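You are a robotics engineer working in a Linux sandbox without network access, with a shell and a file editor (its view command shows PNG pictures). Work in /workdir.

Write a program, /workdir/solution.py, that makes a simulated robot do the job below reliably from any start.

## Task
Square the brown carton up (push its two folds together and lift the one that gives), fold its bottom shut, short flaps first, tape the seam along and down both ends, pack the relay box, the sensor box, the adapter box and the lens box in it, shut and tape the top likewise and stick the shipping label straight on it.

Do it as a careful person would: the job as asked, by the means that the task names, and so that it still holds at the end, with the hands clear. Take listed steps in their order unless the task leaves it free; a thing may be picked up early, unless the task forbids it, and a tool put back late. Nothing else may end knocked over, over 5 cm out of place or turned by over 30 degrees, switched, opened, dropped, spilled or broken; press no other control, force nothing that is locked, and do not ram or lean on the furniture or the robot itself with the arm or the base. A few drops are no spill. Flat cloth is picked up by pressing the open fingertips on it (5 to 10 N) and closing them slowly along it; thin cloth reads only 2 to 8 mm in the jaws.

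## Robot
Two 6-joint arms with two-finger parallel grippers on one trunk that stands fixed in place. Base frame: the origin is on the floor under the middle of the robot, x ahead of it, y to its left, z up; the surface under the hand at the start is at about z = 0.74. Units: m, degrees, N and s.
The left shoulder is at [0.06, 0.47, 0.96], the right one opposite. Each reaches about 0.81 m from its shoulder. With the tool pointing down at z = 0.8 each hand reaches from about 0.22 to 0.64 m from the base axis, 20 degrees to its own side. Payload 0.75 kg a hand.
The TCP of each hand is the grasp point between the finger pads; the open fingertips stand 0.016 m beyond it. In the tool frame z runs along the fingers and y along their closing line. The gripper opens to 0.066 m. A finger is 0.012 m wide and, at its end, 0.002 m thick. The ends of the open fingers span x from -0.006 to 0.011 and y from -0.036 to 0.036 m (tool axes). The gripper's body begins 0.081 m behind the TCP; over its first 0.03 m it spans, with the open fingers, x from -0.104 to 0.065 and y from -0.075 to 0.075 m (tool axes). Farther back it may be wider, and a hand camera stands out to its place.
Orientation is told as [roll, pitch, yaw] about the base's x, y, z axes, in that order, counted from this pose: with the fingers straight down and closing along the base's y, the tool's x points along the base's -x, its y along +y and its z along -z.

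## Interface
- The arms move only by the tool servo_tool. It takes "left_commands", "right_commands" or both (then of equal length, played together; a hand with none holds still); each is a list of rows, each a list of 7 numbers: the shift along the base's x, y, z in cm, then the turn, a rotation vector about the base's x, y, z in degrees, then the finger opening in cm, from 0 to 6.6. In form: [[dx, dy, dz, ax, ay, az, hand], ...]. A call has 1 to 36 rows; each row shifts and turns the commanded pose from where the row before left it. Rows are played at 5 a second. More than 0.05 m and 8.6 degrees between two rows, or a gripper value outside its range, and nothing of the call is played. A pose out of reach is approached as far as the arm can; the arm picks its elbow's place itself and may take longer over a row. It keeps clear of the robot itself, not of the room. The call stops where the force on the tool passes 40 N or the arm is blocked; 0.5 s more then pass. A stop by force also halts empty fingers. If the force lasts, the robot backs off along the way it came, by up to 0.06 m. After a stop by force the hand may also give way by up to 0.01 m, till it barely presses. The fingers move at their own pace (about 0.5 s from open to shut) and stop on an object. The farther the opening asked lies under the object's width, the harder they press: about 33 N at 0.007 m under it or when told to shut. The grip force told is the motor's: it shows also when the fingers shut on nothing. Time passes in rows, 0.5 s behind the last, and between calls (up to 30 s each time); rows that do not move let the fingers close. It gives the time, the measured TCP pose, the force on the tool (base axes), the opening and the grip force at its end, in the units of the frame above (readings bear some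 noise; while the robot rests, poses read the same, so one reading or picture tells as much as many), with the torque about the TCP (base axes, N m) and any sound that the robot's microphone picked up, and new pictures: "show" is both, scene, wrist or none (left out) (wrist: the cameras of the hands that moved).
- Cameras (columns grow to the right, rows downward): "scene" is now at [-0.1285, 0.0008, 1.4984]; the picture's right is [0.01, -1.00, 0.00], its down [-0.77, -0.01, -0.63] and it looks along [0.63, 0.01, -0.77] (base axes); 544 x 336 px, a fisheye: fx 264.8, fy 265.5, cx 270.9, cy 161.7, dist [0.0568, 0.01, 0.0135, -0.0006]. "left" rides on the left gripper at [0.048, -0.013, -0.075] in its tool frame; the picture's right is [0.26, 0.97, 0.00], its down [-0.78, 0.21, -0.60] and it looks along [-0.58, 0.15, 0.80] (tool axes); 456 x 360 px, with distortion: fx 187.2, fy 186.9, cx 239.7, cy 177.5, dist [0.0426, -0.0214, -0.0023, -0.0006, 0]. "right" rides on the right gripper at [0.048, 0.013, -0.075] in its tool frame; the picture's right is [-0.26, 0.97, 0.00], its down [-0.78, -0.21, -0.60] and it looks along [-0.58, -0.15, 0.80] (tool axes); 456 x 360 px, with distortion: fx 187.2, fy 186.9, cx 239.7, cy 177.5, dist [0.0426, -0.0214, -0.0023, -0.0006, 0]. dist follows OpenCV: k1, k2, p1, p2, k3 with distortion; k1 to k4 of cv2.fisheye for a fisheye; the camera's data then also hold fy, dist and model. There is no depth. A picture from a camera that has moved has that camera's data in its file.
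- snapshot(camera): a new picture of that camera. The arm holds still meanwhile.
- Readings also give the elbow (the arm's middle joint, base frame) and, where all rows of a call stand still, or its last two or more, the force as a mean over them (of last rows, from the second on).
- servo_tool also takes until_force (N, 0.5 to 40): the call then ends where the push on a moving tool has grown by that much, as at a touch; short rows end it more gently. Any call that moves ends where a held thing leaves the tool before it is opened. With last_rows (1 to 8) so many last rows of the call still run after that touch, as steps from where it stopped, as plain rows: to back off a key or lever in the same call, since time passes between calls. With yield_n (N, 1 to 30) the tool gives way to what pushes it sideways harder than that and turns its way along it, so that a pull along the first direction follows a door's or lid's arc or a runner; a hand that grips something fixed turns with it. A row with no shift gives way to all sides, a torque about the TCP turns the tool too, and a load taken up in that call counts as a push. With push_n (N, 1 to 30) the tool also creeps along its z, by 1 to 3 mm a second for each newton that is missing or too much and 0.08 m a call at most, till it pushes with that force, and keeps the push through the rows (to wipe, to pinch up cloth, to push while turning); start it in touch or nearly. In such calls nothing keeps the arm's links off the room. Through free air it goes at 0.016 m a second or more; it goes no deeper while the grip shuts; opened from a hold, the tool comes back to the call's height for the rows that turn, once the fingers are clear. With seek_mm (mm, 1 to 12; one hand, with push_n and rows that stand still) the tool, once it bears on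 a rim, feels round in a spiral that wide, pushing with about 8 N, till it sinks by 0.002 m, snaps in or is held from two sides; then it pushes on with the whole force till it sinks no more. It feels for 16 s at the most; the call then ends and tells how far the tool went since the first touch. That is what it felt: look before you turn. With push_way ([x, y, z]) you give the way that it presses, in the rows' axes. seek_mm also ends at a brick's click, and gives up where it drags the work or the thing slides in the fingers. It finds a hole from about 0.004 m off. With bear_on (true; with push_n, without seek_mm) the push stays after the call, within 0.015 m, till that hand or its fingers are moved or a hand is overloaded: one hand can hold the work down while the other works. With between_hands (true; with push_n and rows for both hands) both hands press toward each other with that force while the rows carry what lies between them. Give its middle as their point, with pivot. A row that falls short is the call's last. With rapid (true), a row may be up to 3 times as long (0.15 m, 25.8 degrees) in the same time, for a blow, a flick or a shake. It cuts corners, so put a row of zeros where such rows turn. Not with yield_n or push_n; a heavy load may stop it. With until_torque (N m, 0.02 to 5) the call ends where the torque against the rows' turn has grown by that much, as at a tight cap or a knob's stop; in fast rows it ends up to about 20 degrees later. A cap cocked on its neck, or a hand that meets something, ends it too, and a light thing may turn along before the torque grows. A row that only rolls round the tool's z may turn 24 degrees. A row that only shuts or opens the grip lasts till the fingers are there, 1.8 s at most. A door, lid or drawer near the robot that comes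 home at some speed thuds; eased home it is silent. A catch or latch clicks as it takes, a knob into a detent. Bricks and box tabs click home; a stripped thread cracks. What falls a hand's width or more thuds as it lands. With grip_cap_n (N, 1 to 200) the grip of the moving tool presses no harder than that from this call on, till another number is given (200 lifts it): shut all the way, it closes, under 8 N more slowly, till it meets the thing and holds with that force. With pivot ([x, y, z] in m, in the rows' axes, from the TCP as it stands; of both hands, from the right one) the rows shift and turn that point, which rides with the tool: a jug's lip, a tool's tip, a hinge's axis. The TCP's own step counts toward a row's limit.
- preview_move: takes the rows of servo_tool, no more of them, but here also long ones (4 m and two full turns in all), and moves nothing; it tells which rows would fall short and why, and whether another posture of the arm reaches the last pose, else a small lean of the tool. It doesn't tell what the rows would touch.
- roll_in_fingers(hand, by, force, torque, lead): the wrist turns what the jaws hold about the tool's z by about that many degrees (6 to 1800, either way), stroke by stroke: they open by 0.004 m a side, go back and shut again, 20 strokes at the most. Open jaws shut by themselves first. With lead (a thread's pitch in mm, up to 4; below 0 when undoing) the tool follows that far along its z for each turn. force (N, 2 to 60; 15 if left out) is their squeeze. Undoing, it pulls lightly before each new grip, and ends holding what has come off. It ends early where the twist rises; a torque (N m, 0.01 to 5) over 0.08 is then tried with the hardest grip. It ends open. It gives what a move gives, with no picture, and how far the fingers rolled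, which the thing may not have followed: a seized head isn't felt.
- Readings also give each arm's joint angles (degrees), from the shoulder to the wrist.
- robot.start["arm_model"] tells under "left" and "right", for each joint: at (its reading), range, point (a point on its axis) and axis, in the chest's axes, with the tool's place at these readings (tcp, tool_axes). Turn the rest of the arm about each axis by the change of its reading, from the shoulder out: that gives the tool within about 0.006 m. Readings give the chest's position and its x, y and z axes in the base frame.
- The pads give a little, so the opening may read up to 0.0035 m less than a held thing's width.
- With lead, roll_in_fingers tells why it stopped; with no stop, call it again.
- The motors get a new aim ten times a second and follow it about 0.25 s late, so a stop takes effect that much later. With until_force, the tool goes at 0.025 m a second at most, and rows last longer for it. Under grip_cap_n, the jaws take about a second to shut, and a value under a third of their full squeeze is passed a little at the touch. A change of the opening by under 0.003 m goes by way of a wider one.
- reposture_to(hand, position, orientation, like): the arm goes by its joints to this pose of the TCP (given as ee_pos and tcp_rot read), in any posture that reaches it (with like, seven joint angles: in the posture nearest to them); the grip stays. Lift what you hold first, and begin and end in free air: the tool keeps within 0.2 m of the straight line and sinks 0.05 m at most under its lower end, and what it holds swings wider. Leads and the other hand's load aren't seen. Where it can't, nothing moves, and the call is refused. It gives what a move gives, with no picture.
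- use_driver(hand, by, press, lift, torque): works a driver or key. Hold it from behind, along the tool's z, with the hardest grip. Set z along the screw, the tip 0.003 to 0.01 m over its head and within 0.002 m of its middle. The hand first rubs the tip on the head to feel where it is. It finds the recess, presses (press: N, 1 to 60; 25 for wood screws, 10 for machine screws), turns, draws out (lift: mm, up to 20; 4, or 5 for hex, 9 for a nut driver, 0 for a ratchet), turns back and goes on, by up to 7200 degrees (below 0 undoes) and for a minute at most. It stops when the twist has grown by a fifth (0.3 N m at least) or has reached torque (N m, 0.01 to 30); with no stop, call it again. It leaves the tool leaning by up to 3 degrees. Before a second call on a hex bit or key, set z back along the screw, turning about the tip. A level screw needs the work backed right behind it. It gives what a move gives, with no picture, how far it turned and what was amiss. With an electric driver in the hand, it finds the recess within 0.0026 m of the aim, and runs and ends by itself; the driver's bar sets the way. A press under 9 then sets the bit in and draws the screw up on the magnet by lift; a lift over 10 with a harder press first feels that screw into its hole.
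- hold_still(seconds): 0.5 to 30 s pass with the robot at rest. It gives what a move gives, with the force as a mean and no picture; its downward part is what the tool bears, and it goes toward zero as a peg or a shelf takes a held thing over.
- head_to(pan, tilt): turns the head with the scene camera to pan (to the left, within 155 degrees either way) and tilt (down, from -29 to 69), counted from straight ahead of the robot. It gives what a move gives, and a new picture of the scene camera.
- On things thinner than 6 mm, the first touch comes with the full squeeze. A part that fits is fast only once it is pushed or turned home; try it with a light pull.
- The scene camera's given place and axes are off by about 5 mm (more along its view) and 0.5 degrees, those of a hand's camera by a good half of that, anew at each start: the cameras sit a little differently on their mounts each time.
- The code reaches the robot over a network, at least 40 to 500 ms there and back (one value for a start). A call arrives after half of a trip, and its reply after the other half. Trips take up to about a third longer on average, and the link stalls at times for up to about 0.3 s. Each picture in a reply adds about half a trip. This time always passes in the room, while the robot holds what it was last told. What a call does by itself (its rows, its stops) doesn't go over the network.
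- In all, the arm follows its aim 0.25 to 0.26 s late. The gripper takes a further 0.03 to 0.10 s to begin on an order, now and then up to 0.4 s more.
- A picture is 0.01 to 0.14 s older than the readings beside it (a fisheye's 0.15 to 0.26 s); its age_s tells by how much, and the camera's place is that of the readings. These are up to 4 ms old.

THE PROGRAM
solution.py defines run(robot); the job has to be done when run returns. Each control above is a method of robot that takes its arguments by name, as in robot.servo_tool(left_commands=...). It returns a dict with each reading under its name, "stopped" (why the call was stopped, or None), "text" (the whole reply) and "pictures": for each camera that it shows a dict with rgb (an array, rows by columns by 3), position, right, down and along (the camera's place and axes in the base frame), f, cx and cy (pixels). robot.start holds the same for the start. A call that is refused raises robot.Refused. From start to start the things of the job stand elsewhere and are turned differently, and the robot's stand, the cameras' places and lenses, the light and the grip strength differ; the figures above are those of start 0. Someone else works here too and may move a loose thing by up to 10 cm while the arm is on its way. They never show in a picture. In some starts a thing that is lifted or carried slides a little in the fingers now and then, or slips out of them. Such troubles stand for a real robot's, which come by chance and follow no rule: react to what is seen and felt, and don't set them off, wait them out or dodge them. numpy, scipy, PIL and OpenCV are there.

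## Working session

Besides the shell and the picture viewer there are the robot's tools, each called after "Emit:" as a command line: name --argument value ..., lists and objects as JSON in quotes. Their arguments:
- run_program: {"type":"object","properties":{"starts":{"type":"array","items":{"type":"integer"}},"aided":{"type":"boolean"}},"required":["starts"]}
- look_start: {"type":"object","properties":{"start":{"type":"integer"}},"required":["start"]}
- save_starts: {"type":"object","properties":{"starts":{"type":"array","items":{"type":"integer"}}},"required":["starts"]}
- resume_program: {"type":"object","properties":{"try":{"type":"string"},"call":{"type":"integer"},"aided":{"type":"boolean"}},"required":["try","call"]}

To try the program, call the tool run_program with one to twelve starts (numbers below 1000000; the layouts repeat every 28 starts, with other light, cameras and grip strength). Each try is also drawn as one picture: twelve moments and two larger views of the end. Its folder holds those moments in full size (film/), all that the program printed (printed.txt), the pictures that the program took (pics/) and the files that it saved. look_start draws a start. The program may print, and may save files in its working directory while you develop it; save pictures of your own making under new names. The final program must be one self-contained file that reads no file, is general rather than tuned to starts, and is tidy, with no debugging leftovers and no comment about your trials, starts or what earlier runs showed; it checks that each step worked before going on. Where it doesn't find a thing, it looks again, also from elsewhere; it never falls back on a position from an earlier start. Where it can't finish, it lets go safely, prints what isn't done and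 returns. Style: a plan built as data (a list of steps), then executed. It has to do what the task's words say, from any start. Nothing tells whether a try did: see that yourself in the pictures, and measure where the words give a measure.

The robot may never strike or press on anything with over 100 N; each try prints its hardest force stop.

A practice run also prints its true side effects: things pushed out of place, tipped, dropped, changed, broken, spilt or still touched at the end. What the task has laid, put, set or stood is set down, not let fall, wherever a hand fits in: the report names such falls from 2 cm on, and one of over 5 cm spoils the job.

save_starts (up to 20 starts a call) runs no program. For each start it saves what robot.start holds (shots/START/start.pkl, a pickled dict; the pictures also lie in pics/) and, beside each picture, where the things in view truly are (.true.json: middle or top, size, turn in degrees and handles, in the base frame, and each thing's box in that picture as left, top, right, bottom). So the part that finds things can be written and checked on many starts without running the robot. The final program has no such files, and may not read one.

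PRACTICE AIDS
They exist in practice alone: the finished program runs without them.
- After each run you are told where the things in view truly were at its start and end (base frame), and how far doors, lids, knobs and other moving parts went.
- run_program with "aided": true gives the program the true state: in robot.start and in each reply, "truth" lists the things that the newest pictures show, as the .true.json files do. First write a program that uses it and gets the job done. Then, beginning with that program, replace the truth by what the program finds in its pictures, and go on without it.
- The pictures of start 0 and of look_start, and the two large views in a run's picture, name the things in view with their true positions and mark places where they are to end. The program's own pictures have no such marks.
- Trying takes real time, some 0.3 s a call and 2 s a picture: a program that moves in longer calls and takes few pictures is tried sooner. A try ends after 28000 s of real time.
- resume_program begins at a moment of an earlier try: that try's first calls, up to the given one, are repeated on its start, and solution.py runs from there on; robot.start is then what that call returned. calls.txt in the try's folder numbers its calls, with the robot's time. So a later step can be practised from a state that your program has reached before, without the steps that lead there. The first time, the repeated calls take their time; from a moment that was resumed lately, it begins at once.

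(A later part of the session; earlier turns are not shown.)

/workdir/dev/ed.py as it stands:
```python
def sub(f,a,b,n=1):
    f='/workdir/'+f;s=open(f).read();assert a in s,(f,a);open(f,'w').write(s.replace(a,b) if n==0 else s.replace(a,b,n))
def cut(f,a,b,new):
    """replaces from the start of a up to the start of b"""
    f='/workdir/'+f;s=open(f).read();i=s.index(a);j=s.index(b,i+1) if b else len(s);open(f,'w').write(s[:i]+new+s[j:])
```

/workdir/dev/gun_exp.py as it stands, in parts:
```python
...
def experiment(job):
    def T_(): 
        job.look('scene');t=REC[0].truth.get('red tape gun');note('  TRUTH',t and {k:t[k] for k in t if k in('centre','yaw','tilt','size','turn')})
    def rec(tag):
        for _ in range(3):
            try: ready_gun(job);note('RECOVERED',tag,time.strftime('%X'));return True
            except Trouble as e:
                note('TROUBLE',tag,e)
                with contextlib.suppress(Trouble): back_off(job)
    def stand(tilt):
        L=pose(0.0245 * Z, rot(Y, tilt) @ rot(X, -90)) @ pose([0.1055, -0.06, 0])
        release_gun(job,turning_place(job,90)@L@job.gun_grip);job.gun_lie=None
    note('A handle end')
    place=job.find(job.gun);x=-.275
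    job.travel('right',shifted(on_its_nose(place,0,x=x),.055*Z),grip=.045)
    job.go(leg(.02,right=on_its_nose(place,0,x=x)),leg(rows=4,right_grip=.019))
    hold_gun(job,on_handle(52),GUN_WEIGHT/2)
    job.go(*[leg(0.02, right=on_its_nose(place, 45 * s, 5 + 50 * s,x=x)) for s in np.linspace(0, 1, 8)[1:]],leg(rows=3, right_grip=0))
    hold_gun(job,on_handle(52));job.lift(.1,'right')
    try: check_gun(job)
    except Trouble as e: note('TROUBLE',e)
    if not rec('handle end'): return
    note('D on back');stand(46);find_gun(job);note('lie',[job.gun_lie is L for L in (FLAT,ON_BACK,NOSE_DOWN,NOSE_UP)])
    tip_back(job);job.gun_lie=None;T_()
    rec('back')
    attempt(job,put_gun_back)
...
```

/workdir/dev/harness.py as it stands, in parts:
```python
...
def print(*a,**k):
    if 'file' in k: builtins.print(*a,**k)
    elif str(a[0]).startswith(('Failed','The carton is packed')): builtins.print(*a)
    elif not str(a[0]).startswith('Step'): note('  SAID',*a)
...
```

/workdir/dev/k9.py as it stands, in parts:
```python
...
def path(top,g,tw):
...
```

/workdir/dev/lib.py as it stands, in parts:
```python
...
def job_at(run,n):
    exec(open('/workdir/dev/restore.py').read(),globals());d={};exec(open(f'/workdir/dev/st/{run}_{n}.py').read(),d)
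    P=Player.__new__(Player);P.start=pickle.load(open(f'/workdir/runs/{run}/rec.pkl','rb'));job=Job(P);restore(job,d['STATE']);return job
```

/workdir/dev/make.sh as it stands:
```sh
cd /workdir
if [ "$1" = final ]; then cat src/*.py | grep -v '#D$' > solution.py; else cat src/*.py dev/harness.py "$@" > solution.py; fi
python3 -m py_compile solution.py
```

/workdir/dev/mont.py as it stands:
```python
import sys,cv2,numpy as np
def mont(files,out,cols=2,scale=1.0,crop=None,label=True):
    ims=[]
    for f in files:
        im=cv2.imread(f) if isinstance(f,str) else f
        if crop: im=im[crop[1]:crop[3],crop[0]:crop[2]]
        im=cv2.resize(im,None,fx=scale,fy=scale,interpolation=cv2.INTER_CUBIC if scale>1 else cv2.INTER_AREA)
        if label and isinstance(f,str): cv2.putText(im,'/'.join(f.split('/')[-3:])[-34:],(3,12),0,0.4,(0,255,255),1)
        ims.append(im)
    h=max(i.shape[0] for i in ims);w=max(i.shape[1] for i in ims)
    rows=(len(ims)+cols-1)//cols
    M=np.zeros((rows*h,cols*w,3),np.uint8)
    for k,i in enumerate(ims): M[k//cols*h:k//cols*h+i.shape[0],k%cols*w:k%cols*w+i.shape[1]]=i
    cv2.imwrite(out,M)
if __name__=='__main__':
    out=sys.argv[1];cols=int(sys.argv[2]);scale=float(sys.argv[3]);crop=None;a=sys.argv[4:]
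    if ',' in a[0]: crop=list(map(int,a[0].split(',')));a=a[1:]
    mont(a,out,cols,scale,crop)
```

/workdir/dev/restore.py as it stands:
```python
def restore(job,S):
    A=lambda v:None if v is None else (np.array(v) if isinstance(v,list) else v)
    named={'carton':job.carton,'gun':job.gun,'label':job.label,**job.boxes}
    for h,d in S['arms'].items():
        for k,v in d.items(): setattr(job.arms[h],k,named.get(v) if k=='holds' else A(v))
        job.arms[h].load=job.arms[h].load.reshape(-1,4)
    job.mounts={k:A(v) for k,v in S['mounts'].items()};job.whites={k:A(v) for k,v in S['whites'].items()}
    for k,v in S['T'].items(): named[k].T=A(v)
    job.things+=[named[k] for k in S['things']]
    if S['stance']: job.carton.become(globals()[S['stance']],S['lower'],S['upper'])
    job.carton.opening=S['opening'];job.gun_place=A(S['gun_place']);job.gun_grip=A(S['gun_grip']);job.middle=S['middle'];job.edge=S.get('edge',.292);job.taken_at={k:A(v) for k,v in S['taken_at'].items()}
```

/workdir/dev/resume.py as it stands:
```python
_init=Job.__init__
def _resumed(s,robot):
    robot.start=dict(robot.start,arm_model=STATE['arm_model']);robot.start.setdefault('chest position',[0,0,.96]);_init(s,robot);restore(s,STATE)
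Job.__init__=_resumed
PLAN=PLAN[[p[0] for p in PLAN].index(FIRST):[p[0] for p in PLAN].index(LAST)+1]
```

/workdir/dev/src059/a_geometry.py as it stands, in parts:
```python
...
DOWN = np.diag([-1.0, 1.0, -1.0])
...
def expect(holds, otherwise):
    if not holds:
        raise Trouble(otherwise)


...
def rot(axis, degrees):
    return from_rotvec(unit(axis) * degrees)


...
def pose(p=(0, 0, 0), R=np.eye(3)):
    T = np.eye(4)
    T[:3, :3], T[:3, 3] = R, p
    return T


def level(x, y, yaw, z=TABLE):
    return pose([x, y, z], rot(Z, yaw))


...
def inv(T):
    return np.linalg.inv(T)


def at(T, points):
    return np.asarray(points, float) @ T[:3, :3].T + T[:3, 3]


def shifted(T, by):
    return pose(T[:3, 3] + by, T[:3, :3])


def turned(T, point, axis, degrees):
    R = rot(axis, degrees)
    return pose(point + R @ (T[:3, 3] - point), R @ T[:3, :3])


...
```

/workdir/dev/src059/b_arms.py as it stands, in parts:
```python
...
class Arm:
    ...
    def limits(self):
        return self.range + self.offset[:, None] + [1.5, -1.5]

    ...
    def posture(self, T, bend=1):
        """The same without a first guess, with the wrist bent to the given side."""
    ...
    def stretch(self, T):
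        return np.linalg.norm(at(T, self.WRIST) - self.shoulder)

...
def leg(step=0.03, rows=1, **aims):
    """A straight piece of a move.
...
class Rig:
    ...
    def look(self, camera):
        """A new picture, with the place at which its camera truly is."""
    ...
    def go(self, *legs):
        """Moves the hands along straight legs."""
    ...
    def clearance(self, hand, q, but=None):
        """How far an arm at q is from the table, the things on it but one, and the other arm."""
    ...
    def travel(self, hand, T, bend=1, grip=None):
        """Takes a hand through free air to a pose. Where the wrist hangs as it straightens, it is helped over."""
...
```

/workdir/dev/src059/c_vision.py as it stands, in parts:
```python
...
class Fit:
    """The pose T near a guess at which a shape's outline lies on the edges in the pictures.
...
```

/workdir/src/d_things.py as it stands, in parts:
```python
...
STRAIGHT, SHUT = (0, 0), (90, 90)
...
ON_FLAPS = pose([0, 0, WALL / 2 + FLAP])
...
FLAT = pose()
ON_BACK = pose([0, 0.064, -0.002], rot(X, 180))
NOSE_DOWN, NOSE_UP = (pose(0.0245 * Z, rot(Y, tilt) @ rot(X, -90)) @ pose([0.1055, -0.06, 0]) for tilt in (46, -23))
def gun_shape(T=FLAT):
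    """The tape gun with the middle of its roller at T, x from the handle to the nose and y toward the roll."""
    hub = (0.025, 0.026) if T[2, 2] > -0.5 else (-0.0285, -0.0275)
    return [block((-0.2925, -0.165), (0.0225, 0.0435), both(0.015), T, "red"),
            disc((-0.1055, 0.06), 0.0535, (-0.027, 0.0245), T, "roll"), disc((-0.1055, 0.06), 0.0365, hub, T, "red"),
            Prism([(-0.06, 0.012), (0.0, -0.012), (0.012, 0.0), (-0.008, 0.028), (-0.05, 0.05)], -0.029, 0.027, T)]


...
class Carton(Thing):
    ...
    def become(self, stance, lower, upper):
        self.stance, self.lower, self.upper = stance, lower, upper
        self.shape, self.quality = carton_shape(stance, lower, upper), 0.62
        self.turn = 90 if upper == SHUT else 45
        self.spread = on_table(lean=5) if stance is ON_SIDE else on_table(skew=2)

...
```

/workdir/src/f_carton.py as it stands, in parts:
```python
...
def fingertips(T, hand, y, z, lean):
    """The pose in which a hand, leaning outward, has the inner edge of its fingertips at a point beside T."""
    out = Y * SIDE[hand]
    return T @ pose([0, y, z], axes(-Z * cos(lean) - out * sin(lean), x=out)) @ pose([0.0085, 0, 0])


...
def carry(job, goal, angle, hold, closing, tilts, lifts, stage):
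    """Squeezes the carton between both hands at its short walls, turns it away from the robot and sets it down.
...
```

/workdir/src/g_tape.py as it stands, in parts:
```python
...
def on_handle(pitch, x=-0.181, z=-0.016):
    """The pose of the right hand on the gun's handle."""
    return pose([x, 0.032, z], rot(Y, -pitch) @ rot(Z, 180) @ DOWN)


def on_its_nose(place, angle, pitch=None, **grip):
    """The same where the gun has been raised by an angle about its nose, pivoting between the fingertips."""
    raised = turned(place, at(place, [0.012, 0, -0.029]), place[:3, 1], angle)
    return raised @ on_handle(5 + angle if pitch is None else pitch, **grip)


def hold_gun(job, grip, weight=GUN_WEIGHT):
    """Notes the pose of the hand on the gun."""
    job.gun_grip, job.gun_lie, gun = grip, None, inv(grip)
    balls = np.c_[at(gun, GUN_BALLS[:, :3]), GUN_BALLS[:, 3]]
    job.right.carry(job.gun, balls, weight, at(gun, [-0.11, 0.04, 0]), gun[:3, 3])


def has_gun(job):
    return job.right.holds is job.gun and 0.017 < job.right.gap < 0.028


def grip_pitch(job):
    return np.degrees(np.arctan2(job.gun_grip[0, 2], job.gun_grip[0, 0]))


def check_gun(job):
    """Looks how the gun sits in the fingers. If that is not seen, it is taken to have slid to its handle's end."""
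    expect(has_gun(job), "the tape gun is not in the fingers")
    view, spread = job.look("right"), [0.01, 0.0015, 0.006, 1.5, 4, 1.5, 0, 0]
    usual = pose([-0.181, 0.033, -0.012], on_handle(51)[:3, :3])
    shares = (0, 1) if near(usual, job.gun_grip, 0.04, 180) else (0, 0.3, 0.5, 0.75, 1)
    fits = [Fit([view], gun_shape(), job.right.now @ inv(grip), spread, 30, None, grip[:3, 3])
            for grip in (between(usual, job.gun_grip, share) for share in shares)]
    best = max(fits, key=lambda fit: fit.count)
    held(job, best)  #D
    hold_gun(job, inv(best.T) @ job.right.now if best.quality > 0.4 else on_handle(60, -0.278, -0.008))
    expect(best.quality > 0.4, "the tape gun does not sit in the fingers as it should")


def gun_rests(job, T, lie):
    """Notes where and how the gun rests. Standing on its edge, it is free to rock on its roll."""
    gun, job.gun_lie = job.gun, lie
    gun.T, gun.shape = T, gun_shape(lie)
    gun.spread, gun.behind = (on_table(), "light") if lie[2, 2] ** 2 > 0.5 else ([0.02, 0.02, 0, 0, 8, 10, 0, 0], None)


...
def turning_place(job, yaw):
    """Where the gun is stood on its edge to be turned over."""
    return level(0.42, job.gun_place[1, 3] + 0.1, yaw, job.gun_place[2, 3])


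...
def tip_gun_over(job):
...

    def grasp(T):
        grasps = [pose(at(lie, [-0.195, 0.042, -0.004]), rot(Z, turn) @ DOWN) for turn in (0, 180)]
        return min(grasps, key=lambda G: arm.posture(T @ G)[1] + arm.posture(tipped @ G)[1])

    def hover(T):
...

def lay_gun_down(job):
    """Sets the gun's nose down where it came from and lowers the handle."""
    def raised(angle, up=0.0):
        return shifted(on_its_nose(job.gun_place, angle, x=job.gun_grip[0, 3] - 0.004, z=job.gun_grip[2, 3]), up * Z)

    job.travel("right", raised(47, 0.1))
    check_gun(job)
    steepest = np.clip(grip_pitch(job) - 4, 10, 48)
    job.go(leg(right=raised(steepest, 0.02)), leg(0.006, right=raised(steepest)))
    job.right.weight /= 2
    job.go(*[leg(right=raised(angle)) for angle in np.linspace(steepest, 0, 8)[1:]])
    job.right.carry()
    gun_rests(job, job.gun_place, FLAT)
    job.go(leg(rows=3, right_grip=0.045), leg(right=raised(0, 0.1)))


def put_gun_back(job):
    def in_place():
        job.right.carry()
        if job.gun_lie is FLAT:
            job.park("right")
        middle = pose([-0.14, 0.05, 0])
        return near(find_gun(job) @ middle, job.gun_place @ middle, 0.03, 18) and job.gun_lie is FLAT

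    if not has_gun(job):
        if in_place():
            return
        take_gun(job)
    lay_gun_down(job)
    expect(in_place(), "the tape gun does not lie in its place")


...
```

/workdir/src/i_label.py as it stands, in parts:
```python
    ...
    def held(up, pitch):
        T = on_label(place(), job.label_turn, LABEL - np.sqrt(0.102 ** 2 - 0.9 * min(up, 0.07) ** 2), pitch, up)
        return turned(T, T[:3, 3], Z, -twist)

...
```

Emit:
resume_program --try "060_start72" --call 71 --aided true

```text
start 72: the program crashed; ended at 217 s after 15 calls; force stops 0; side effects: ship gun is still touched; picture: runs/068_start72/film.png
truly, at the start (base frame, m): relay box middle [0.465, 0.231, 0.755], turned 0.0 degrees; brown carton inside top [0.394, 0.018, 0.818], turned -118.0 degrees; sensor box middle [0.311, 0.225, 0.756], turned 22.0 degrees; adapter box middle [0.615, 0.098, 0.757], turned -100.0 degrees; lens box middle [0.632, 0.215, 0.762], turned 11.0 degrees; shipping label middle [0.65, -0.138, 0.815], turned -93.0 degrees; brown carton back bottom flap middle [0.283, -0.092, 0.751], turned to 0.0 degrees (shut 90.0, open 0.0); brown carton back wall middle [0.361, -0.135, 0.751], turned to 178.0 degrees (shut 90.0, open 0.0); brown carton front bottom flap middle [0.355, 0.039, 0.742], turned to 0.0 degrees (shut 90.0, open 0.0); brown carton left bottom flap middle [0.373, 0.064, 0.748], turned to 0.0 degrees (shut 90.0, open 0.0); brown carton left wall middle [0.447, 0.024, 0.748], turned to 2.0 degrees (shut 90.0, open 0.0); brown carton back top flap middle [0.44, -0.177, 0.751], turned to 0.0 degrees (shut 90.0, open 0.0); brown carton front top flap middle [0.511, -0.045, 0.742], turned to 0.0 degrees (shut 90.0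, open 0.0); brown carton left top flap middle [0.522, -0.017, 0.748], turned to 0.0 degrees (shut 90.0, open 0.0); red tape gun middle [0.459, -0.313, 0.769], turned 5.0 degrees
truly, at the end (base frame, m): brown carton middle [0.299, -0.054, 0.866], turned -95.0 degrees; relay box middle [0.465, 0.231, 0.755], turned 0.0 degrees; brown carton inside top [0.376, -0.061, 0.911], turned -95.0 degrees; sensor box middle [0.311, 0.225, 0.756], turned 22.0 degrees; adapter box middle [0.615, 0.098, 0.757], turned -100.0 degrees; lens box middle [0.632, 0.215, 0.762], turned 11.0 degrees; shipping label middle [0.65, -0.138, 0.815], turned -93.0 degrees; brown carton left bottom flap middle [0.386, 0.058, 0.951], turned to -0.0 degrees (shut 90.0, open 0.0); brown carton left wall middle [0.386, 0.058, 0.866], turned to 99.3 degrees (shut 90.0, open 0.0); red tape gun middle [0.44, -0.312, 0.925], turned 6.0 degrees; brown carton front bottom flap middle [0.3, -0.054, 0.955], turned to 0.2 degrees (shut 90.0, open 0.0); brown carton back bottom flap middle [0.453, -0.044, 0.955], turned to 0.0 degrees (shut 90.0, open 0.0); brown carton right bottom flap middle [0.366, -0.155, 0.951], turned to -0.0 degrees (shut 90.0, open 0.0); brown carton left top flap middle [0.386, 0.058, 0.782], turned to -0.0 degrees (shut 90.0, open 0.0); brown carton back wall middle [0.453, -0.044, 0.866], turned to 80.7 degrees (shut 90.0, open 0.0); brown carton right wall middle [0.367, -0.155, 0.866], turned to 99.3 degrees (shut 90.0, open 0.0)
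truly, parts that move: brown carton back bottom flap turns from 90 (shut) to 0 (open) degrees: 0 at the start, 0 to 0 on the way, 0 at the end; brown carton back wall turns from 90 (shut) to 0 (open) degrees: 178 at the start, 62.4 to 178 on the way, 80.7 at the end; brown carton front bottom flap turns from 90 (shut) to 0 (open) degrees: 0 at the start, 0 to 0.2 on the way, 0.2 at the end; brown carton left bottom flap turns from 90 (shut) to 0 (open) degrees: 0 at the start, 0 to 0 on the way, -0 at the end; brown carton left wall turns from 90 (shut) to 0 (open) degrees: 2 at the start, 2 to 117.6 on the way, 99.3 at the end; brown carton back top flap turns from 90 (shut) to 0 (open) degrees: 0 at the start, 0 to 0.8 on the way, 0.8 at the end; brown carton front top flap turns from 90 (shut) to 0 (open) degrees: 0 at the start, 0 to 0 on the way, 0 at the end; brown carton left top flap turns from 90 (shut) to 0 (open) degrees: 0 at the start, 0 to 0 on the way, -0 at the end
Traceback (most recent call last):
  File "solution.py", line 2211, in run
    def run(robot): _run(Rec(robot));note('END t=%.0f'%REC[0].clock,time.strftime('%X'))
                    ~~~~^^^^^^^^^^^^
  File "solution.py", line 2139, in run
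    if not attempt(job, step, *arguments):
           ~~~~~~~^^^^^^^^^^^^^^^^^^^^^^^
  File "solution.py", line 2273, in attempt
    try: step(job,*a)
         ~~~~^^^^^^^^
  File "solution.py", line 2266, in experiment
    if not rec('handle end'): return
           ~~~^^^^^^^^^^^^^^
  File "solution.py", line 2250, in rec
    try: ready_gun(job);note('RECOVERED',tag,time.strftime('%X'));return True
         ~~~~~~~~~^^^^^
  File "solution.py", line 1573, in ready_gun
    lay_gun_down(job)
    ~~~~~~~~~~~~^^^^^
  File "solution.py", line 1535, in lay_gun_down
    job.travel("right", raised(47, 0.1))
                        ~~~~~~^^^^^^^^^
  File "solution.py", line 1533, in raised
    return shifted(on_its_nose(job.gun_place, angle, x=job.gun_grip[0, 3] - 0.004, z=job.gun_grip[2, 3]), up * Z)
                   ~~~~~~~~~~~^^^^^^^^^^^^^^^^^^^^^^^^^^^^^^^^^^^^^^^^^^^^^^^^^^^^^^^^^^^^^^^^^^^^^^^^^^
  File "solution.py", line 1388, in on_its_nose
    raised = turned(place, at(place, [0.012, 0, -0.029]), place[:3, 1], angle)
                           ~~^^^^^^^^^^^^^^^^^^^^^^^^^^^
  File "solution.py", line 99, in at
    return np.asarray(points, float) @ T[:3, :3].T + T[:3, 3]
                                       ~^^^^^^^^
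TypeError: 'NoneType' object is not subscriptable
```

```bash
cd /workdir; cut -c1-170 runs/068_start72/log.txt | sed -n '6,200p'
```

```text
#9 == x t=198 02:27:15
#9 A handle end
#10   see tape gun (619.0 -353.9 769.0 y2.4) q0.94 n97 
#10 route right 8 0 0.003 [0.046 0.021]
#15   held [-178.   35.  -13.] g61 tw0.0 q0.18 gap21.6 [ 30.  -2. 111.]
#15 TROUBLE the tape gun does not sit in the fingers as it should
#15 REGRIP
```

```bash
cd /workdir; sed -i 's/place=job.find(job.gun);x=-.275/place=job.gun_place=job.find(job.gun);x=-.275/' dev/gun_exp.py; sh dev/make.sh dev/restore.py dev/st/060_start72_71.py dev/gun_exp.py dev/resume.py
```

```text
(no output)
```

Emit:
resume_program --try "060_start72" --call 71 --aided true

```text
start 72: the program ran to its end; ended at 227 s after 22 calls; force stops 0; side effects: ship gun is still touched; picture: runs/069_start72/film.png
truly, at the start (base frame, m): relay box middle [0.465, 0.231, 0.755], turned 0.0 degrees; brown carton inside top [0.394, 0.018, 0.818], turned -118.0 degrees; sensor box middle [0.311, 0.225, 0.756], turned 22.0 degrees; adapter box middle [0.615, 0.098, 0.757], turned -100.0 degrees; lens box middle [0.632, 0.215, 0.762], turned 11.0 degrees; shipping label middle [0.65, -0.138, 0.815], turned -93.0 degrees; brown carton back bottom flap middle [0.283, -0.092, 0.751], turned to 0.0 degrees (shut 90.0, open 0.0); brown carton back wall middle [0.361, -0.135, 0.751], turned to 178.0 degrees (shut 90.0, open 0.0); brown carton front bottom flap middle [0.355, 0.039, 0.742], turned to 0.0 degrees (shut 90.0, open 0.0); brown carton left bottom flap middle [0.373, 0.064, 0.748], turned to 0.0 degrees (shut 90.0, open 0.0); brown carton left wall middle [0.447, 0.024, 0.748], turned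 to 2.0 degrees (shut 90.0, open 0.0); brown carton back top flap middle [0.44, -0.177, 0.751], turned to 0.0 degrees (shut 90.0, open 0.0); brown carton front top flap middle [0.511, -0.045, 0.742], turned to 0.0 degrees (shut 90.0, open 0.0); brown carton left top flap middle [0.522, -0.017, 0.748], turned to 0.0 degrees (shut 90.0, open 0.0); red tape gun middle [0.459, -0.313, 0.769], turned 5.0 degrees
truly, at the end (base frame, m): brown carton middle [0.299, -0.053, 0.866], turned -95.0 degrees; relay box middle [0.465, 0.231, 0.755], turned 0.0 degrees; brown carton inside top [0.375, -0.06, 0.911], turned -95.0 degrees; sensor box middle [0.311, 0.225, 0.756], turned 22.0 degrees; adapter box middle [0.615, 0.098, 0.757], turned -100.0 degrees; lens box middle [0.632, 0.215, 0.762], turned 11.0 degrees; shipping label middle [0.65, -0.138, 0.815], turned -93.0 degrees; brown carton left bottom flap middle [0.384, 0.058, 0.951], turned to -0.0 degrees (shut 90.0, open 0.0); red tape gun middle [0.441, -0.311, 0.942], turned 169.0 degrees; brown carton right bottom flap middle [0.367, -0.155, 0.951], turned to -0.0 degrees (shut 90.0, open 0.0); brown carton left wall middle [0.384, 0.058, 0.866], turned to 99.0 degrees (shut 90.0, open 0.0); brown carton front bottom flap middle [0.299, -0.053, 0.955], turned to 0.2 degrees (shut 90.0, open 0.0); brown carton back bottom flap middle [0.452, -0.043, 0.955], turned to 0.0 degrees (shut 90.0, open 0.0); brown carton right wall middle [0.367, -0.155, 0.866], turned to 99.0 degrees (shut 90.0, open 0.0); brown carton back wall middle [0.452, -0.043, 0.866], turned to 81.0 degrees (shut 90.0, open 0.0); brown carton left top flap middle [0.384, 0.058, 0.782], turned to -0.0 degrees (shut 90.0, open 0.0)
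truly, parts that move: brown carton back bottom flap turns from 90 (shut) to 0 (open) degrees: 0 at the start, 0 to 0 on the way, 0 at the end; brown carton back wall turns from 90 (shut) to 0 (open) degrees: 178 at the start, 62.3 to 178 on the way, 81 at the end; brown carton front bottom flap turns from 90 (shut) to 0 (open) degrees: 0 at the start, 0 to 0.2 on the way, 0.2 at the end; brown carton left bottom flap turns from 90 (shut) to 0 (open) degrees: 0 at the start, 0 to 0 on the way, -0 at the end; brown carton left wall turns from 90 (shut) to 0 (open) degrees: 2 at the start, 2 to 117.7 on the way, 99 at the end; brown carton back top flap turns from 90 (shut) to 0 (open) degrees: 0 at the start, 0 to 0.6 on the way, 0.6 at the end; brown carton front top flap turns from 90 (shut) to 0 (open) degrees: 0 at the start, 0 to 0.3 on the way, 0.3 at the end; brown carton left top flap turns from 90 (shut) to 0 (open) degrees: 0 at the start, 0 to 0 on the way, -0 at the end
The carton is packed, taped and labelled.
```

```bash
cd /workdir; cut -c1-170 runs/069_start72/log.txt | sed -n '6,200p'
```

```text
#9 == x t=198 02:29:19
#9 A handle end
#10   see tape gun (619.0 -354.0 769.0 y2.3) q0.94 n97 
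#10 route right 8 0 0.003 [0.047 0.021]
#15   held [-177.   36.  -14.] g64 tw-0.2 q0.16 gap21.8 [ 26.  -2. 111.]
#15 TROUBLE the tape gun does not sit in the fingers as it should
#15 REGRIP
#16   trim right [-0.6  1.1  5.4]
#17   held [-280.   35.   -7.] g61 tw0.3 q0.24 gap21.8 [90.  2. 23.]
#17 TROUBLE handle end the tape gun does not sit in the fingers as it should
#18 REGRIP
#19   trim right [0.3 1.2 5.3]
#20   held [-172.   36.  -14.] g61 tw-0.6 q0.14 gap21.8 [ 34.  -1. 115.]
#20 TROUBLE handle end the tape gun does not sit in the fingers as it should
#20 REGRIP
#21   trim right [1.6 1.4 5.1]
#22   held [-280.   35.   -6.] g61 tw0.2 q0.23 gap21.8 [87.  1. 21.]
#22 TROUBLE handle end the tape gun does not sit in the fingers as it should
#22 END t=226 02:30:04
```

```bash
cd /workdir; ls runs/069_start72/pics | tail -12| tr '\n' ' '; ls runs/069_start72/film; python3 dev/mont.py view/a.png 3 1.2 $(ls runs/069_start72/pics/*right.png | tail -4 | head -2) runs/069_start72/film/{07,08,09,11}*.png; grep -n "held\|TROUBLE" runs/064_start68/log.txt | tail -12 | cut -c1-150
```

```text
105_scene.json 105_scene.png 106_scene.json 106_scene.png 112_right.json 112_right.png 114_right.json 114_right.png 117_right.json 117_right.png 119_right.json 119_right.png 00_178s.png
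01_178s.png
02_178s.png
03_185s.png
04_195s.png
05_198s.png
06_198s.png
07_200s.png
08_215s.png
09_226s.png
10_226s.png
11_227s.png
217:#393   held [-180.   34.  -16.] g46 tw0.4 q0.07 gap22.4 None
218:#393 TROUBLE the tape gun does not sit in the fingers as it should
221:#398   held [-181.   35.  -19.] g45 tw-0.7 q0.08 gap22.4 None
222:#398 TROUBLE the tape gun does not sit in the fingers as it should
225:#403   held [-182.   35.  -19.] g44 tw-1.9 q0.10 gap22.4 None
226:#403 TROUBLE the tape gun does not sit in the fingers as it should
229:#406   held [-198.   33.   -8.] g60 tw0.2 q0.28 gap21.7 None
230:#406 TROUBLE the tape gun does not sit in the fingers as it should
233:#410   held [-208.   33.   -5.] g58 tw1.7 q0.25 gap21.7 None
234:#410 TROUBLE the tape gun does not sit in the fingers as it should
237:#413   held [-213.   33.   -5.] g56 tw1.3 q0.30 gap21.8 None
238:#413 TROUBLE the tape gun does not sit in the fingers as it should
```

View /workdir/view/a.png

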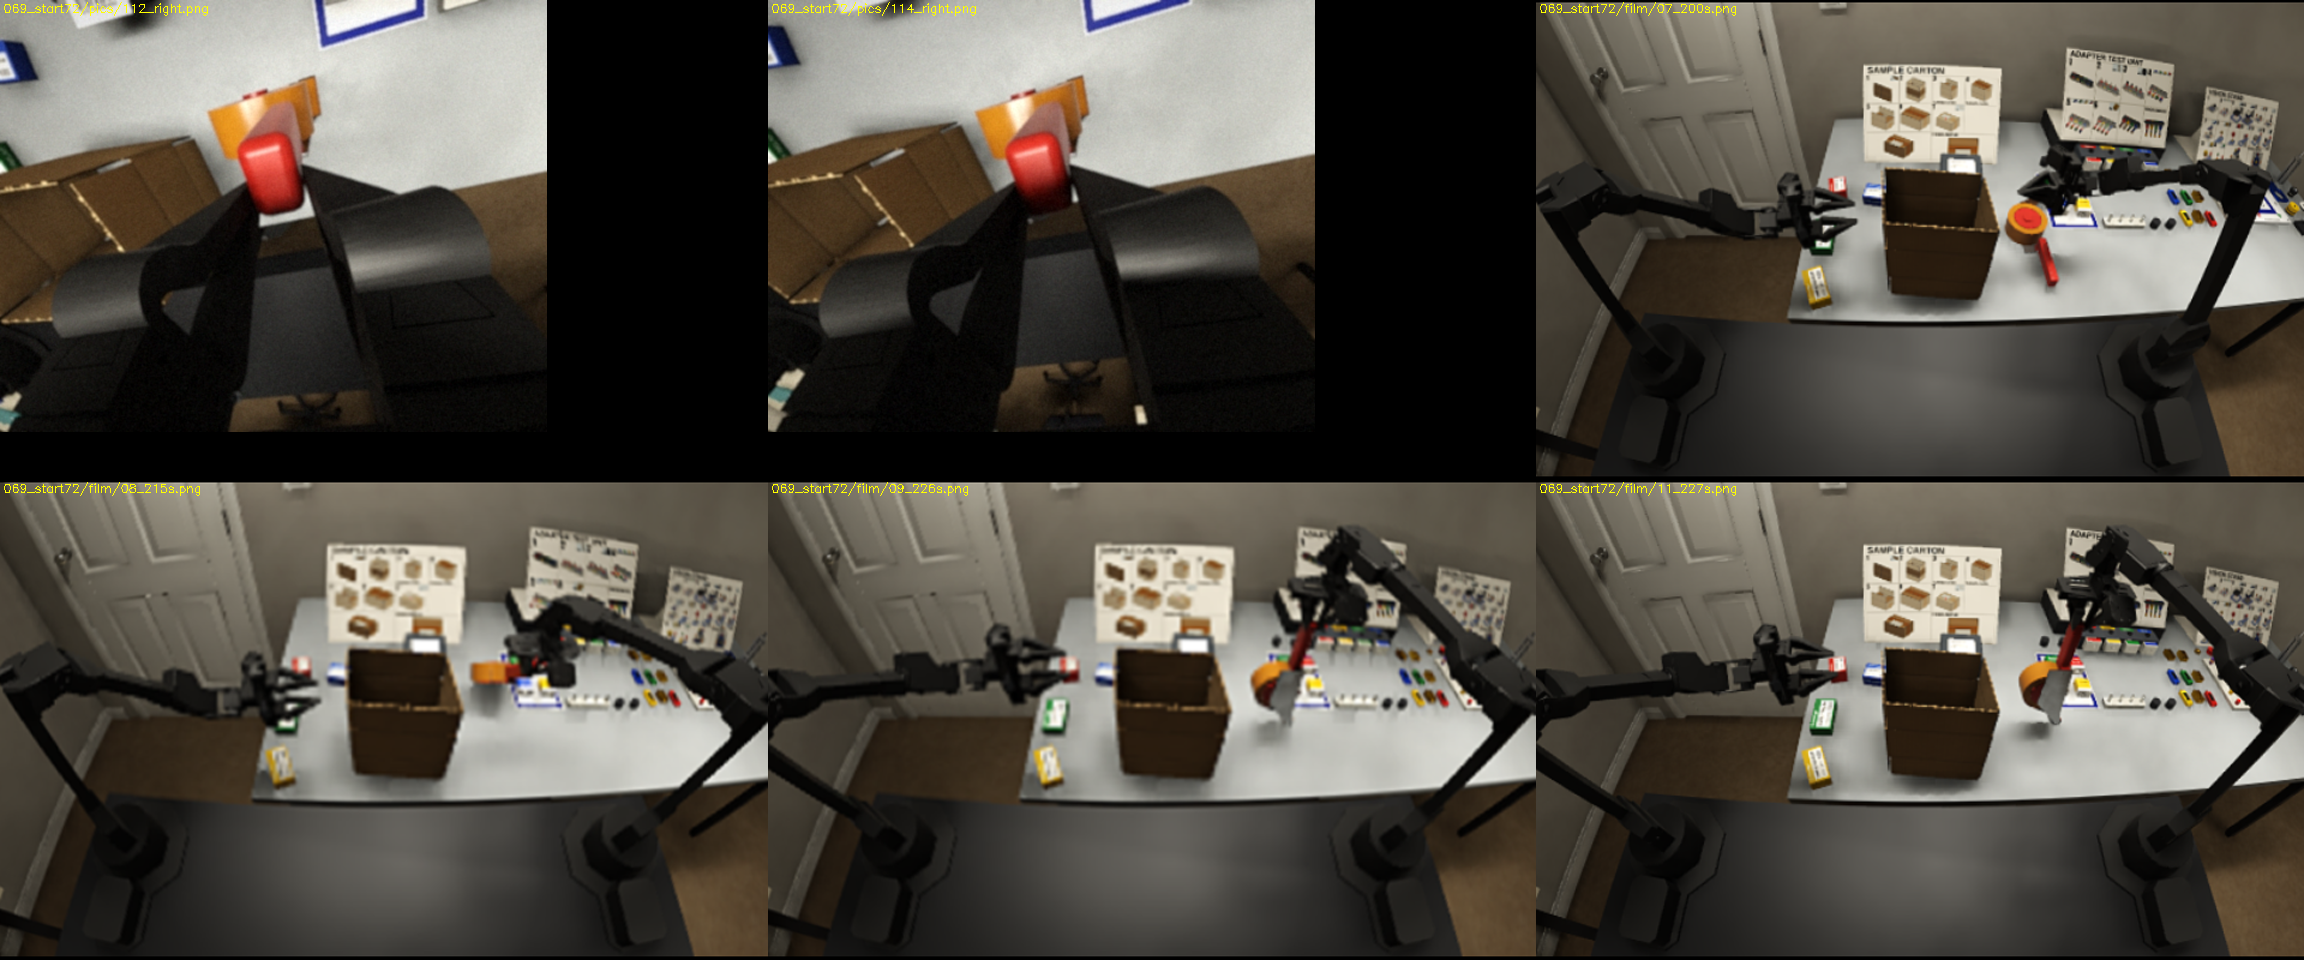

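```bash
cd /workdir; python3 - <<'EOF'
import sys;sys.path.insert(0,'dev')
from ed import *
cut('src/g_tape.py','def check_gun(job):','def gun_rests','''def check_gun(job):
    """Looks how the gun sits in the fingers. If that is not seen, it is taken to hang by its handle's end."""
    expect(has_gun(job), "the tape gun is not in the fingers")
    view, spread = job.look("right"), [0.01, 0.0015, 0.006, 1.5, 4, 1.5, 0, 0]
    usual = pose([-0.181, 0.033, -0.012], on_handle(51)[:3, :3])
    fits = [Fit([view], gun_shape(), job.right.now @ inv(grip), spread, 30, None, grip[:3, 3])
            for grip in (usual, job.gun_grip)]
    best = max(fits, key=lambda fit: fit.count)
    held(job, best)  #D
    hold_gun(job, inv(best.T) @ job.right.now if best.quality > 0.4 else on_handle(100, -0.275, -0.008))
    expect(best.quality > 0.4, "the tape gun does not sit in the fingers as it should")


''')
cut('src/g_tape.py','def lay_gun_down(job):','def put_gun_back','''def lay_gun_down(job):
    """Sets the gun's nose down where it came from and lowers the handle, which pivots between the fingertips."""
    def raised(turn, up=0.0):
        x, _, z = job.gun_grip[:3, 3]
        angle = turn * min(1, 62 / steepest)
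        return shifted(on_its_nose(job.gun_place, angle, 5 + turn, x=x - 0.004, z=z), up * Z)

    steepest = 47
    job.travel("right", raised(steepest, 0.1))
    with contextlib.suppress(Trouble):
        check_gun(job)
    expect(has_gun(job), "the tape gun is not in the fingers")
    steepest = max(grip_pitch(job) - 4, 10)
    job.go(leg(right=raised(steepest, 0.06)), leg(right=raised(steepest, 0.02)), leg(0.006, right=raised(steepest)))
    job.right.weight /= 2
    job.go(*[leg(right=raised(turn)) for turn in np.linspace(steepest, 0, 8)[1:]])
    job.right.carry()
    gun_rests(job, job.gun_place, FLAT)
    job.go(leg(rows=3, right_grip=0.045), leg(right=raised(0, 0.1)))


''')
EOF
sh dev/make.sh dev/restore.py dev/st/060_start72_71.py dev/gun_exp.py dev/resume.py; grep -h "held" runs/054_start*/log.txt runs/064_start*/log.txt | grep -o " g[0-9]* " | sort | uniq -c | tr '\n' ' '
```

```text
      3  g35        1  g36        1  g40        1  g41        2  g42        4  g44        2  g45        1  g46        4  g47       13  g48       22  g49       45  g50       64  g51       47  g52       20  g53        1  g54        1  g56        1  g58        1  g60  
```

Emit:
resume_program --try "060_start72" --call 71 --aided true

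```text
start 72: the program ran to its end; ended at 337 s after 53 calls; force stops 1, the hardest at 40 N; side effects: none; picture: runs/070_start72/film.png
truly, at the start (base frame, m): relay box middle [0.465, 0.231, 0.755], turned 0.0 degrees; brown carton inside top [0.394, 0.018, 0.818], turned -118.0 degrees; sensor box middle [0.311, 0.225, 0.756], turned 22.0 degrees; adapter box middle [0.615, 0.098, 0.757], turned -100.0 degrees; lens box middle [0.632, 0.215, 0.762], turned 11.0 degrees; shipping label middle [0.65, -0.138, 0.815], turned -93.0 degrees; brown carton back bottom flap middle [0.283, -0.092, 0.751], turned to 0.0 degrees (shut 90.0, open 0.0); brown carton back wall middle [0.361, -0.135, 0.751], turned to 178.0 degrees (shut 90.0, open 0.0); brown carton front bottom flap middle [0.355, 0.039, 0.742], turned to 0.0 degrees (shut 90.0, open 0.0); brown carton left bottom flap middle [0.373, 0.064, 0.748], turned to 0.0 degrees (shut 90.0, open 0.0); brown carton left wall middle [0.447, 0.024, 0.748], turned to 2.0 degrees (shut 90.0, open 0.0); brown carton back top flap middle [0.44, -0.177, 0.751], turned to 0.0 degrees (shut 90.0, open 0.0); brown carton front top flap middle [0.511, -0.045, 0.742], turned to 0.0 degrees (shut 90.0, open 0.0); brown carton left top flap middle [0.522, -0.017, 0.748], turned to 0.0 degrees (shut 90.0, open 0.0); red tape gun middle [0.459, -0.313, 0.769], turned 5.0 degrees
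truly, at the end (base frame, m): brown carton middle [0.293, 0.009, 0.866], turned -88.0 degrees; relay box middle [0.465, 0.231, 0.755], turned 0.0 degrees; brown carton inside top [0.37, 0.012, 0.911], turned -88.0 degrees; sensor box middle [0.311, 0.225, 0.756], turned 22.0 degrees; adapter box middle [0.615, 0.098, 0.757], turned -100.0 degrees; lens box middle [0.632, 0.215, 0.762], turned 11.0 degrees; shipping label middle [0.65, -0.138, 0.815], turned -93.0 degrees; red tape gun middle [0.414, -0.363, 0.789], turned 108.0 degrees; brown carton left bottom flap middle [0.366, 0.123, 0.951], turned to -0.0 degrees (shut 90.0, open 0.0); brown carton front bottom flap middle [0.293, 0.009, 0.955], turned to 0.2 degrees (shut 90.0, open 0.0); brown carton back bottom flap middle [0.446, 0.024, 0.955], turned to -0.0 degrees (shut 90.0, open 0.0); brown carton left wall middle [0.366, 0.123, 0.866], turned to 93.0 degrees (shut 90.0, open 0.0); brown carton right top flap middle [0.374, -0.089, 0.782], turned to 1.4 degrees (shut 90.0, open 0.0); brown carton right wall middle [0.374, -0.09, 0.866], turned to 93.0 degrees (shut 90.0, open 0.0); brown carton right bottom flap middle [0.374, -0.09, 0.951], turned to -0.0 degrees (shut 90.0, open 0.0); brown carton back wall middle [0.446, 0.024, 0.866], turned to 87.0 degrees (shut 90.0, open 0.0)
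truly, parts that move: brown carton back bottom flap turns from 90 (shut) to 0 (open) degrees: 0 at the start, 0 to 0 on the way, -0 at the end; brown carton back wall turns from 90 (shut) to 0 (open) degrees: 178 at the start, 61.9 to 178 on the way, 87 at the end; brown carton front bottom flap turns from 90 (shut) to 0 (open) degrees: 0 at the start, 0 to 0.2 on the way, 0.2 at the end; brown carton left bottom flap turns from 90 (shut) to 0 (open) degrees: 0 at the start, 0 to 0 on the way, -0 at the end; brown carton left wall turns from 90 (shut) to 0 (open) degrees: 2 at the start, 2 to 118.1 on the way, 93 at the end; brown carton back top flap turns from 90 (shut) to 0 (open) degrees: 0 at the start, 0 to 0.9 on the way, 0.9 at the end; brown carton front top flap turns from 90 (shut) to 0 (open) degrees: 0 at the start, 0 to 0.1 on the way, 0.1 at the end; brown carton left top flap turns from 90 (shut) to 0 (open) degrees: 0 at the start, 0 to 0 on the way, -0 at the end
The carton is packed, taped and labelled.
```

```bash
cd /workdir; cut -c1-170 runs/070_start72/log.txt | sed -n '6,200p'
```

```text
#9 == x t=198 02:32:23
#9 A handle end
#10   see tape gun (619.1 -353.9 769.0 y2.4) q0.93 n96 
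#10 route right 8 0 0.003 [0.046 0.021]
#15   held [-177.   36.  -14.] g64 tw0.1 q0.14 gap21.8 [ 26.  -2. 110.]
#15 TROUBLE the tape gun does not sit in the fingers as it should
#15 REGRIP
#15 route right 8 0 0.003 [0.011 0.026]
#16   trim right [1.3 0.5 6.7]
#17   held [-279.   33.   -6.] g95 tw0.5 q0.53 gap21.8 [12.  0. -5.]
#21   see tape gun (613.8 -355.9 769.0 y0.9) q0.88 n83 err [11.  4.] -0
#22   trim right [-2.7  3.7  0.6]
#23   see tape gun (613.7 -354.2 769.0 y1.3) q0.92 n82 err [10.  5.] 0
#24   light gap 0.0218 12.3
#25   ! ['stopped in row 9 (right hand): the held thing left the tool; the commanded pose is now the measured one']
#25 TROUBLE handle end stopped in row 9 (right hand): the held thing left the tool
#29 resync right [0.013 1.455] [ -2. -24. 120.  26.  84. -50.] [  0. -22. 117.  25.  86. -47.]
#31   lies [('(617.6 -357.1 769.0 y-0.6)', 0.93, 89), ('(616.0 -267.6 769.0 y17.9)', 0.57, 51), ('(493.8 -286.2 769.0 y102.1)', 0.34, 28), ('(492.2 -285.6 769.0 y19.2)', 
#32   see tape gun (617.6 -357.1 769.0 y-0.6) q0.93 n89 
#34   see tape gun (617.4 -356.8 769.0 y-0.5) q0.90 n81 err [10.  5.] -0
#35   light gap 0.0218 12.9
#38   held [-183.   32.  -11.] g50 tw-0.1 q0.75 gap21.8 [11.  3. -5.]
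#38 RECOVERED handle end 02:34:24
#38 D on back
#38 route right 0 -30 0.003 [ 0.07 -0.02]
#43   lies [('(543.7 -242.2 769.0 y66.0)', 0.57, 51), ('(554.2 -219.3 769.0 y65.8)', 0.3, 28), ('(422.1 -301.9 769.0 y-86.0)', 0.4, 34), ('(420.3 -302.1 769.0 y91.0)', 0.
#44   see tape gun (421.5 -301.4 769.0 y90.2) q0.73 n109 err [-40. -99.] 0
#44 lie [False, False, False, True]
#47   see tape gun (423.7 -305.7 769.1 y91.1) q0.68 n266 err [ -36. -104.] 1
#47 IK right 0.0204 [ 12.  12. 110.  -1.  58. 173.]
#49   tip grip 0.0374
#49 IK right 0.3819 [ 13.  19. 114.  -1.  47. 173.]
#50 route right 8 0 0.003 [ 0.065 -0.032]
#51   trim right [0.7 0.1 3.6]
#53   ! ["right hand out of reach, approached as far as the arm can: row 8 (row 8: the arm would meet the robot's body; short by 0.01 m and 0.0 degrees)", "stopped in row
#53 TROUBLE stopped in row 9 (right hand): the force on the tool passed its limit at 40 N
#53 END t=337 02:36:02
```

```bash
cd /workdir; python3 - <<'EOF'
import sys;sys.path.insert(0,'dev')
from ed import *
sub('src/g_tape.py','''    def grasp(T):
        grasps = [pose(at(lie, [-0.195, 0.042, -0.004]), rot(Z, turn) @ DOWN) for turn in (0, 180)]
        return min(grasps, key=lambda G: arm.posture(T @ G)[1] + arm.posture(tipped @ G)[1])
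''','''    def grasp(T):
        grasps = [pose(at(lie, [-0.195, 0.042, -0.004]), rot(Z, turn) @ DOWN) for turn in (0, 180)]
        return min(grasps, key=lambda G: max(abs(arm.posture(U @ G)[0][-1]) for U in (T, tipped)))
''')
EOF
cat > /tmp/a.py <<'EOF'
import sys;sys.path.insert(0,'/workdir/dev')
from lib import *
job=job_at('060_start72',71);arm=job.right;job.gun_place=level(.619,-.352,2,.769)
job.carton.become(ON_FLAPS,STRAIGHT,STRAIGHT);job.carton.T=level(.375,-.045,10)
job.left.aim=job.left.posture(pose([0.30, 0.3, 1.04], rot(X, -25) @ rot(Z, -45) @ DOWN))[0]
for lie,n in((NOSE_DOWN,'down'),(NOSE_UP,'up')):
  for yaw in (0,10,20,30,40):
    place=turning_place(job,yaw);tipped=turned(place, at(place, [0, -0.027, -0.029]), place[:3, 0], 62)
    for turn in (0,180):
        G=pose(at(lie, [-0.195, 0.042, -0.004]), rot(Z, turn) @ DOWN);q,m=arm.posture(tipped@G)
        print(n,yaw,turn,q.round(),round(m,3),round(arm.stretch(tipped@G),2),round(job.clearance('right',q,job.gun),3))
grip=inv(ON_BACK)@on_handle(52,-.228)
for x in(.42,.47):
  for yaw in (-20,0,20,40,100,120,140,160):
    T=level(x,-.252,yaw,.769)@NOSE_DOWN@grip;q,m=arm.posture(T);q2,m2=arm.posture(T@pose(-.07*Z))
    print('back',x,yaw,T[:3,3].round(2),q.round(),round(m,3),round(m2,3),round(arm.stretch(T),2),round(arm.stretch(T@pose(-.07*Z)),2),round(job.clearance('right',q,job.gun),3))
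print(arm.limits())
EOF
python3 /tmp/a.py
```

```text
down 0 0 [-18.  29. 125.  61.  73. -64.] 0.0 0.33 0.064
down 0 180 [-19.  29. 126.  61.  72. 115.] 0.0 0.33 0.053
down 10 0 [-16.  35. 112.  54.  80. -60.] 0.0 0.38 0.064
down 10 180 [-16.  34. 113.  54.  80. 120.] 0.0 0.38 0.064
down 20 0 [-13.  41.  98.  48.  88. -57.] 0.0 0.44 0.064
down 20 180 [-14.  40.  99.  47.  88. 123.] 0.0 0.44 0.064
down 30 0 [-10.  47.  83.  43.  97. -54.] 0.0 0.49 0.064
down 30 180 [-10.  47.  85.  43.  97. 125.] 0.0 0.49 0.064
down 40 0 [ -6.  55.  67.  40. 107. -52.] 0.0 0.53 0.064
down 40 180 [ -7.  55.  68.  39. 107. 127.] 0.0 0.53 0.064
up 0 0 [ -4.  35. 135.  80.  63. -78.] 0.0 0.28 0.019
up 0 180 [ -4.  34. 136.  81.  63. 101.] 0.0 0.28 0.013
up 10 0 [ -6.  37. 126.  67.  68. -72.] 0.0 0.33 0.019
up 10 180 [ -6.  37. 127.  67.  68. 107.] 0.0 0.33 0.019
up 20 0 [ -6.  40. 116.  56.  74. -67.] 0.0 0.37 0.019
up 20 180 [ -6.  40. 117.  56.  74. 112.] 0.0 0.37 0.019
up 30 0 [ -4.  44. 105.  47.  82. -65.] 0.0 0.41 0.019
up 30 180 [ -5.  43. 106.  47.  81. 115.] 0.0 0.41 0.019
up 40 0 [ -3.  48.  94.  41.  90. -63.] 0.0 0.45 0.019
up 40 180 [ -3.  48.  95.  40.  89. 116.] 0.0 0.45 0.019
back 0.42 -20 [ 0.36 -0.22  0.9 ] [  49.   -3.  146. -132.   23.   89.] 0.0 0.0 0.23 0.2 0.036
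back 0.42 0 [ 0.36 -0.24  0.9 ] [ 30.  -7. 150. 138.  23. 152.] 0.0 0.0 0.21 0.18 0.057
back 0.42 20 [ 0.35 -0.26  0.9 ] [ 11.  -2. 144.  91.  44. 170.] 0.0 0.014 0.24 0.23 0.071
back 0.42 40 [ 0.36 -0.28  0.9 ] [  2.   7. 132.  68.  63. 170.] 0.0 0.005 0.3 0.32 0.093
back 0.42 100 [ 0.42 -0.32  0.9 ] [  6.  40.  75.  33. 110. 159.] 0.0 0.021 0.52 0.57 0.125
back 0.42 120 [ 0.44 -0.32  0.9 ] [ 12.  53.  51.  24. 121. 152.] 0.034 0.115 0.57 0.63 0.087
back 0.42 140 [ 0.46 -0.3   0.9 ] [ 17.  59.  30.  15. 121. 139.] 0.157 0.143 0.61 0.67 0.087
back 0.42 160 [ 0.48 -0.29  0.9 ] [ 25.  59.  23.  -5. 116. 117.] 0.172 0.147 0.64 0.7 0.054
back 0.47 -20 [ 0.41 -0.22  0.9 ] [  41.    2.  139. -146.   19.   97.] 0.0 0.0 0.27 0.23 -0.0
back 0.47 0 [ 0.41 -0.24  0.9 ] [ 24.   0. 141. 125.  24. 161.] 0.0 0.0 0.26 0.22 0.059
back 0.47 20 [ 0.4  -0.26  0.9 ] [  9.   5. 134.  86.  45. 173.] 0.004 0.012 0.29 0.28 0.096
back 0.47 40 [ 0.41 -0.28  0.9 ] [  2.  14. 121.  66.  64. 173.] 0.004 0.016 0.35 0.36 0.125
back 0.47 100 [ 0.47 -0.32  0.9 ] [  6.  51.  54.  35. 119. 165.] 0.0 0.08 0.57 0.62 0.122
back 0.47 120 [ 0.49 -0.32  0.9 ] [ 10.  69.   9.  31. 121. 163.] 0.085 0.121 0.62 0.68 0.092
back 0.47 140 [ 0.51 -0.3   0.9 ] [ 16.  69.   4.  12. 121. 138.] 0.135 0.145 0.66 0.72 0.084
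back 0.47 160 [ 0.53 -0.29  0.9 ] [ 23.  69.   4.  -7. 121. 113.] 0.138 0.151 0.68 0.74 0.07
[[-172.2713  174.7287]
 [-102.4198   68.5802]
 [   3.4463  176.4463]
 [-175.8028  171.1972]
 [-107.432   120.568 ]
 [-173.9662  173.0338]]
```

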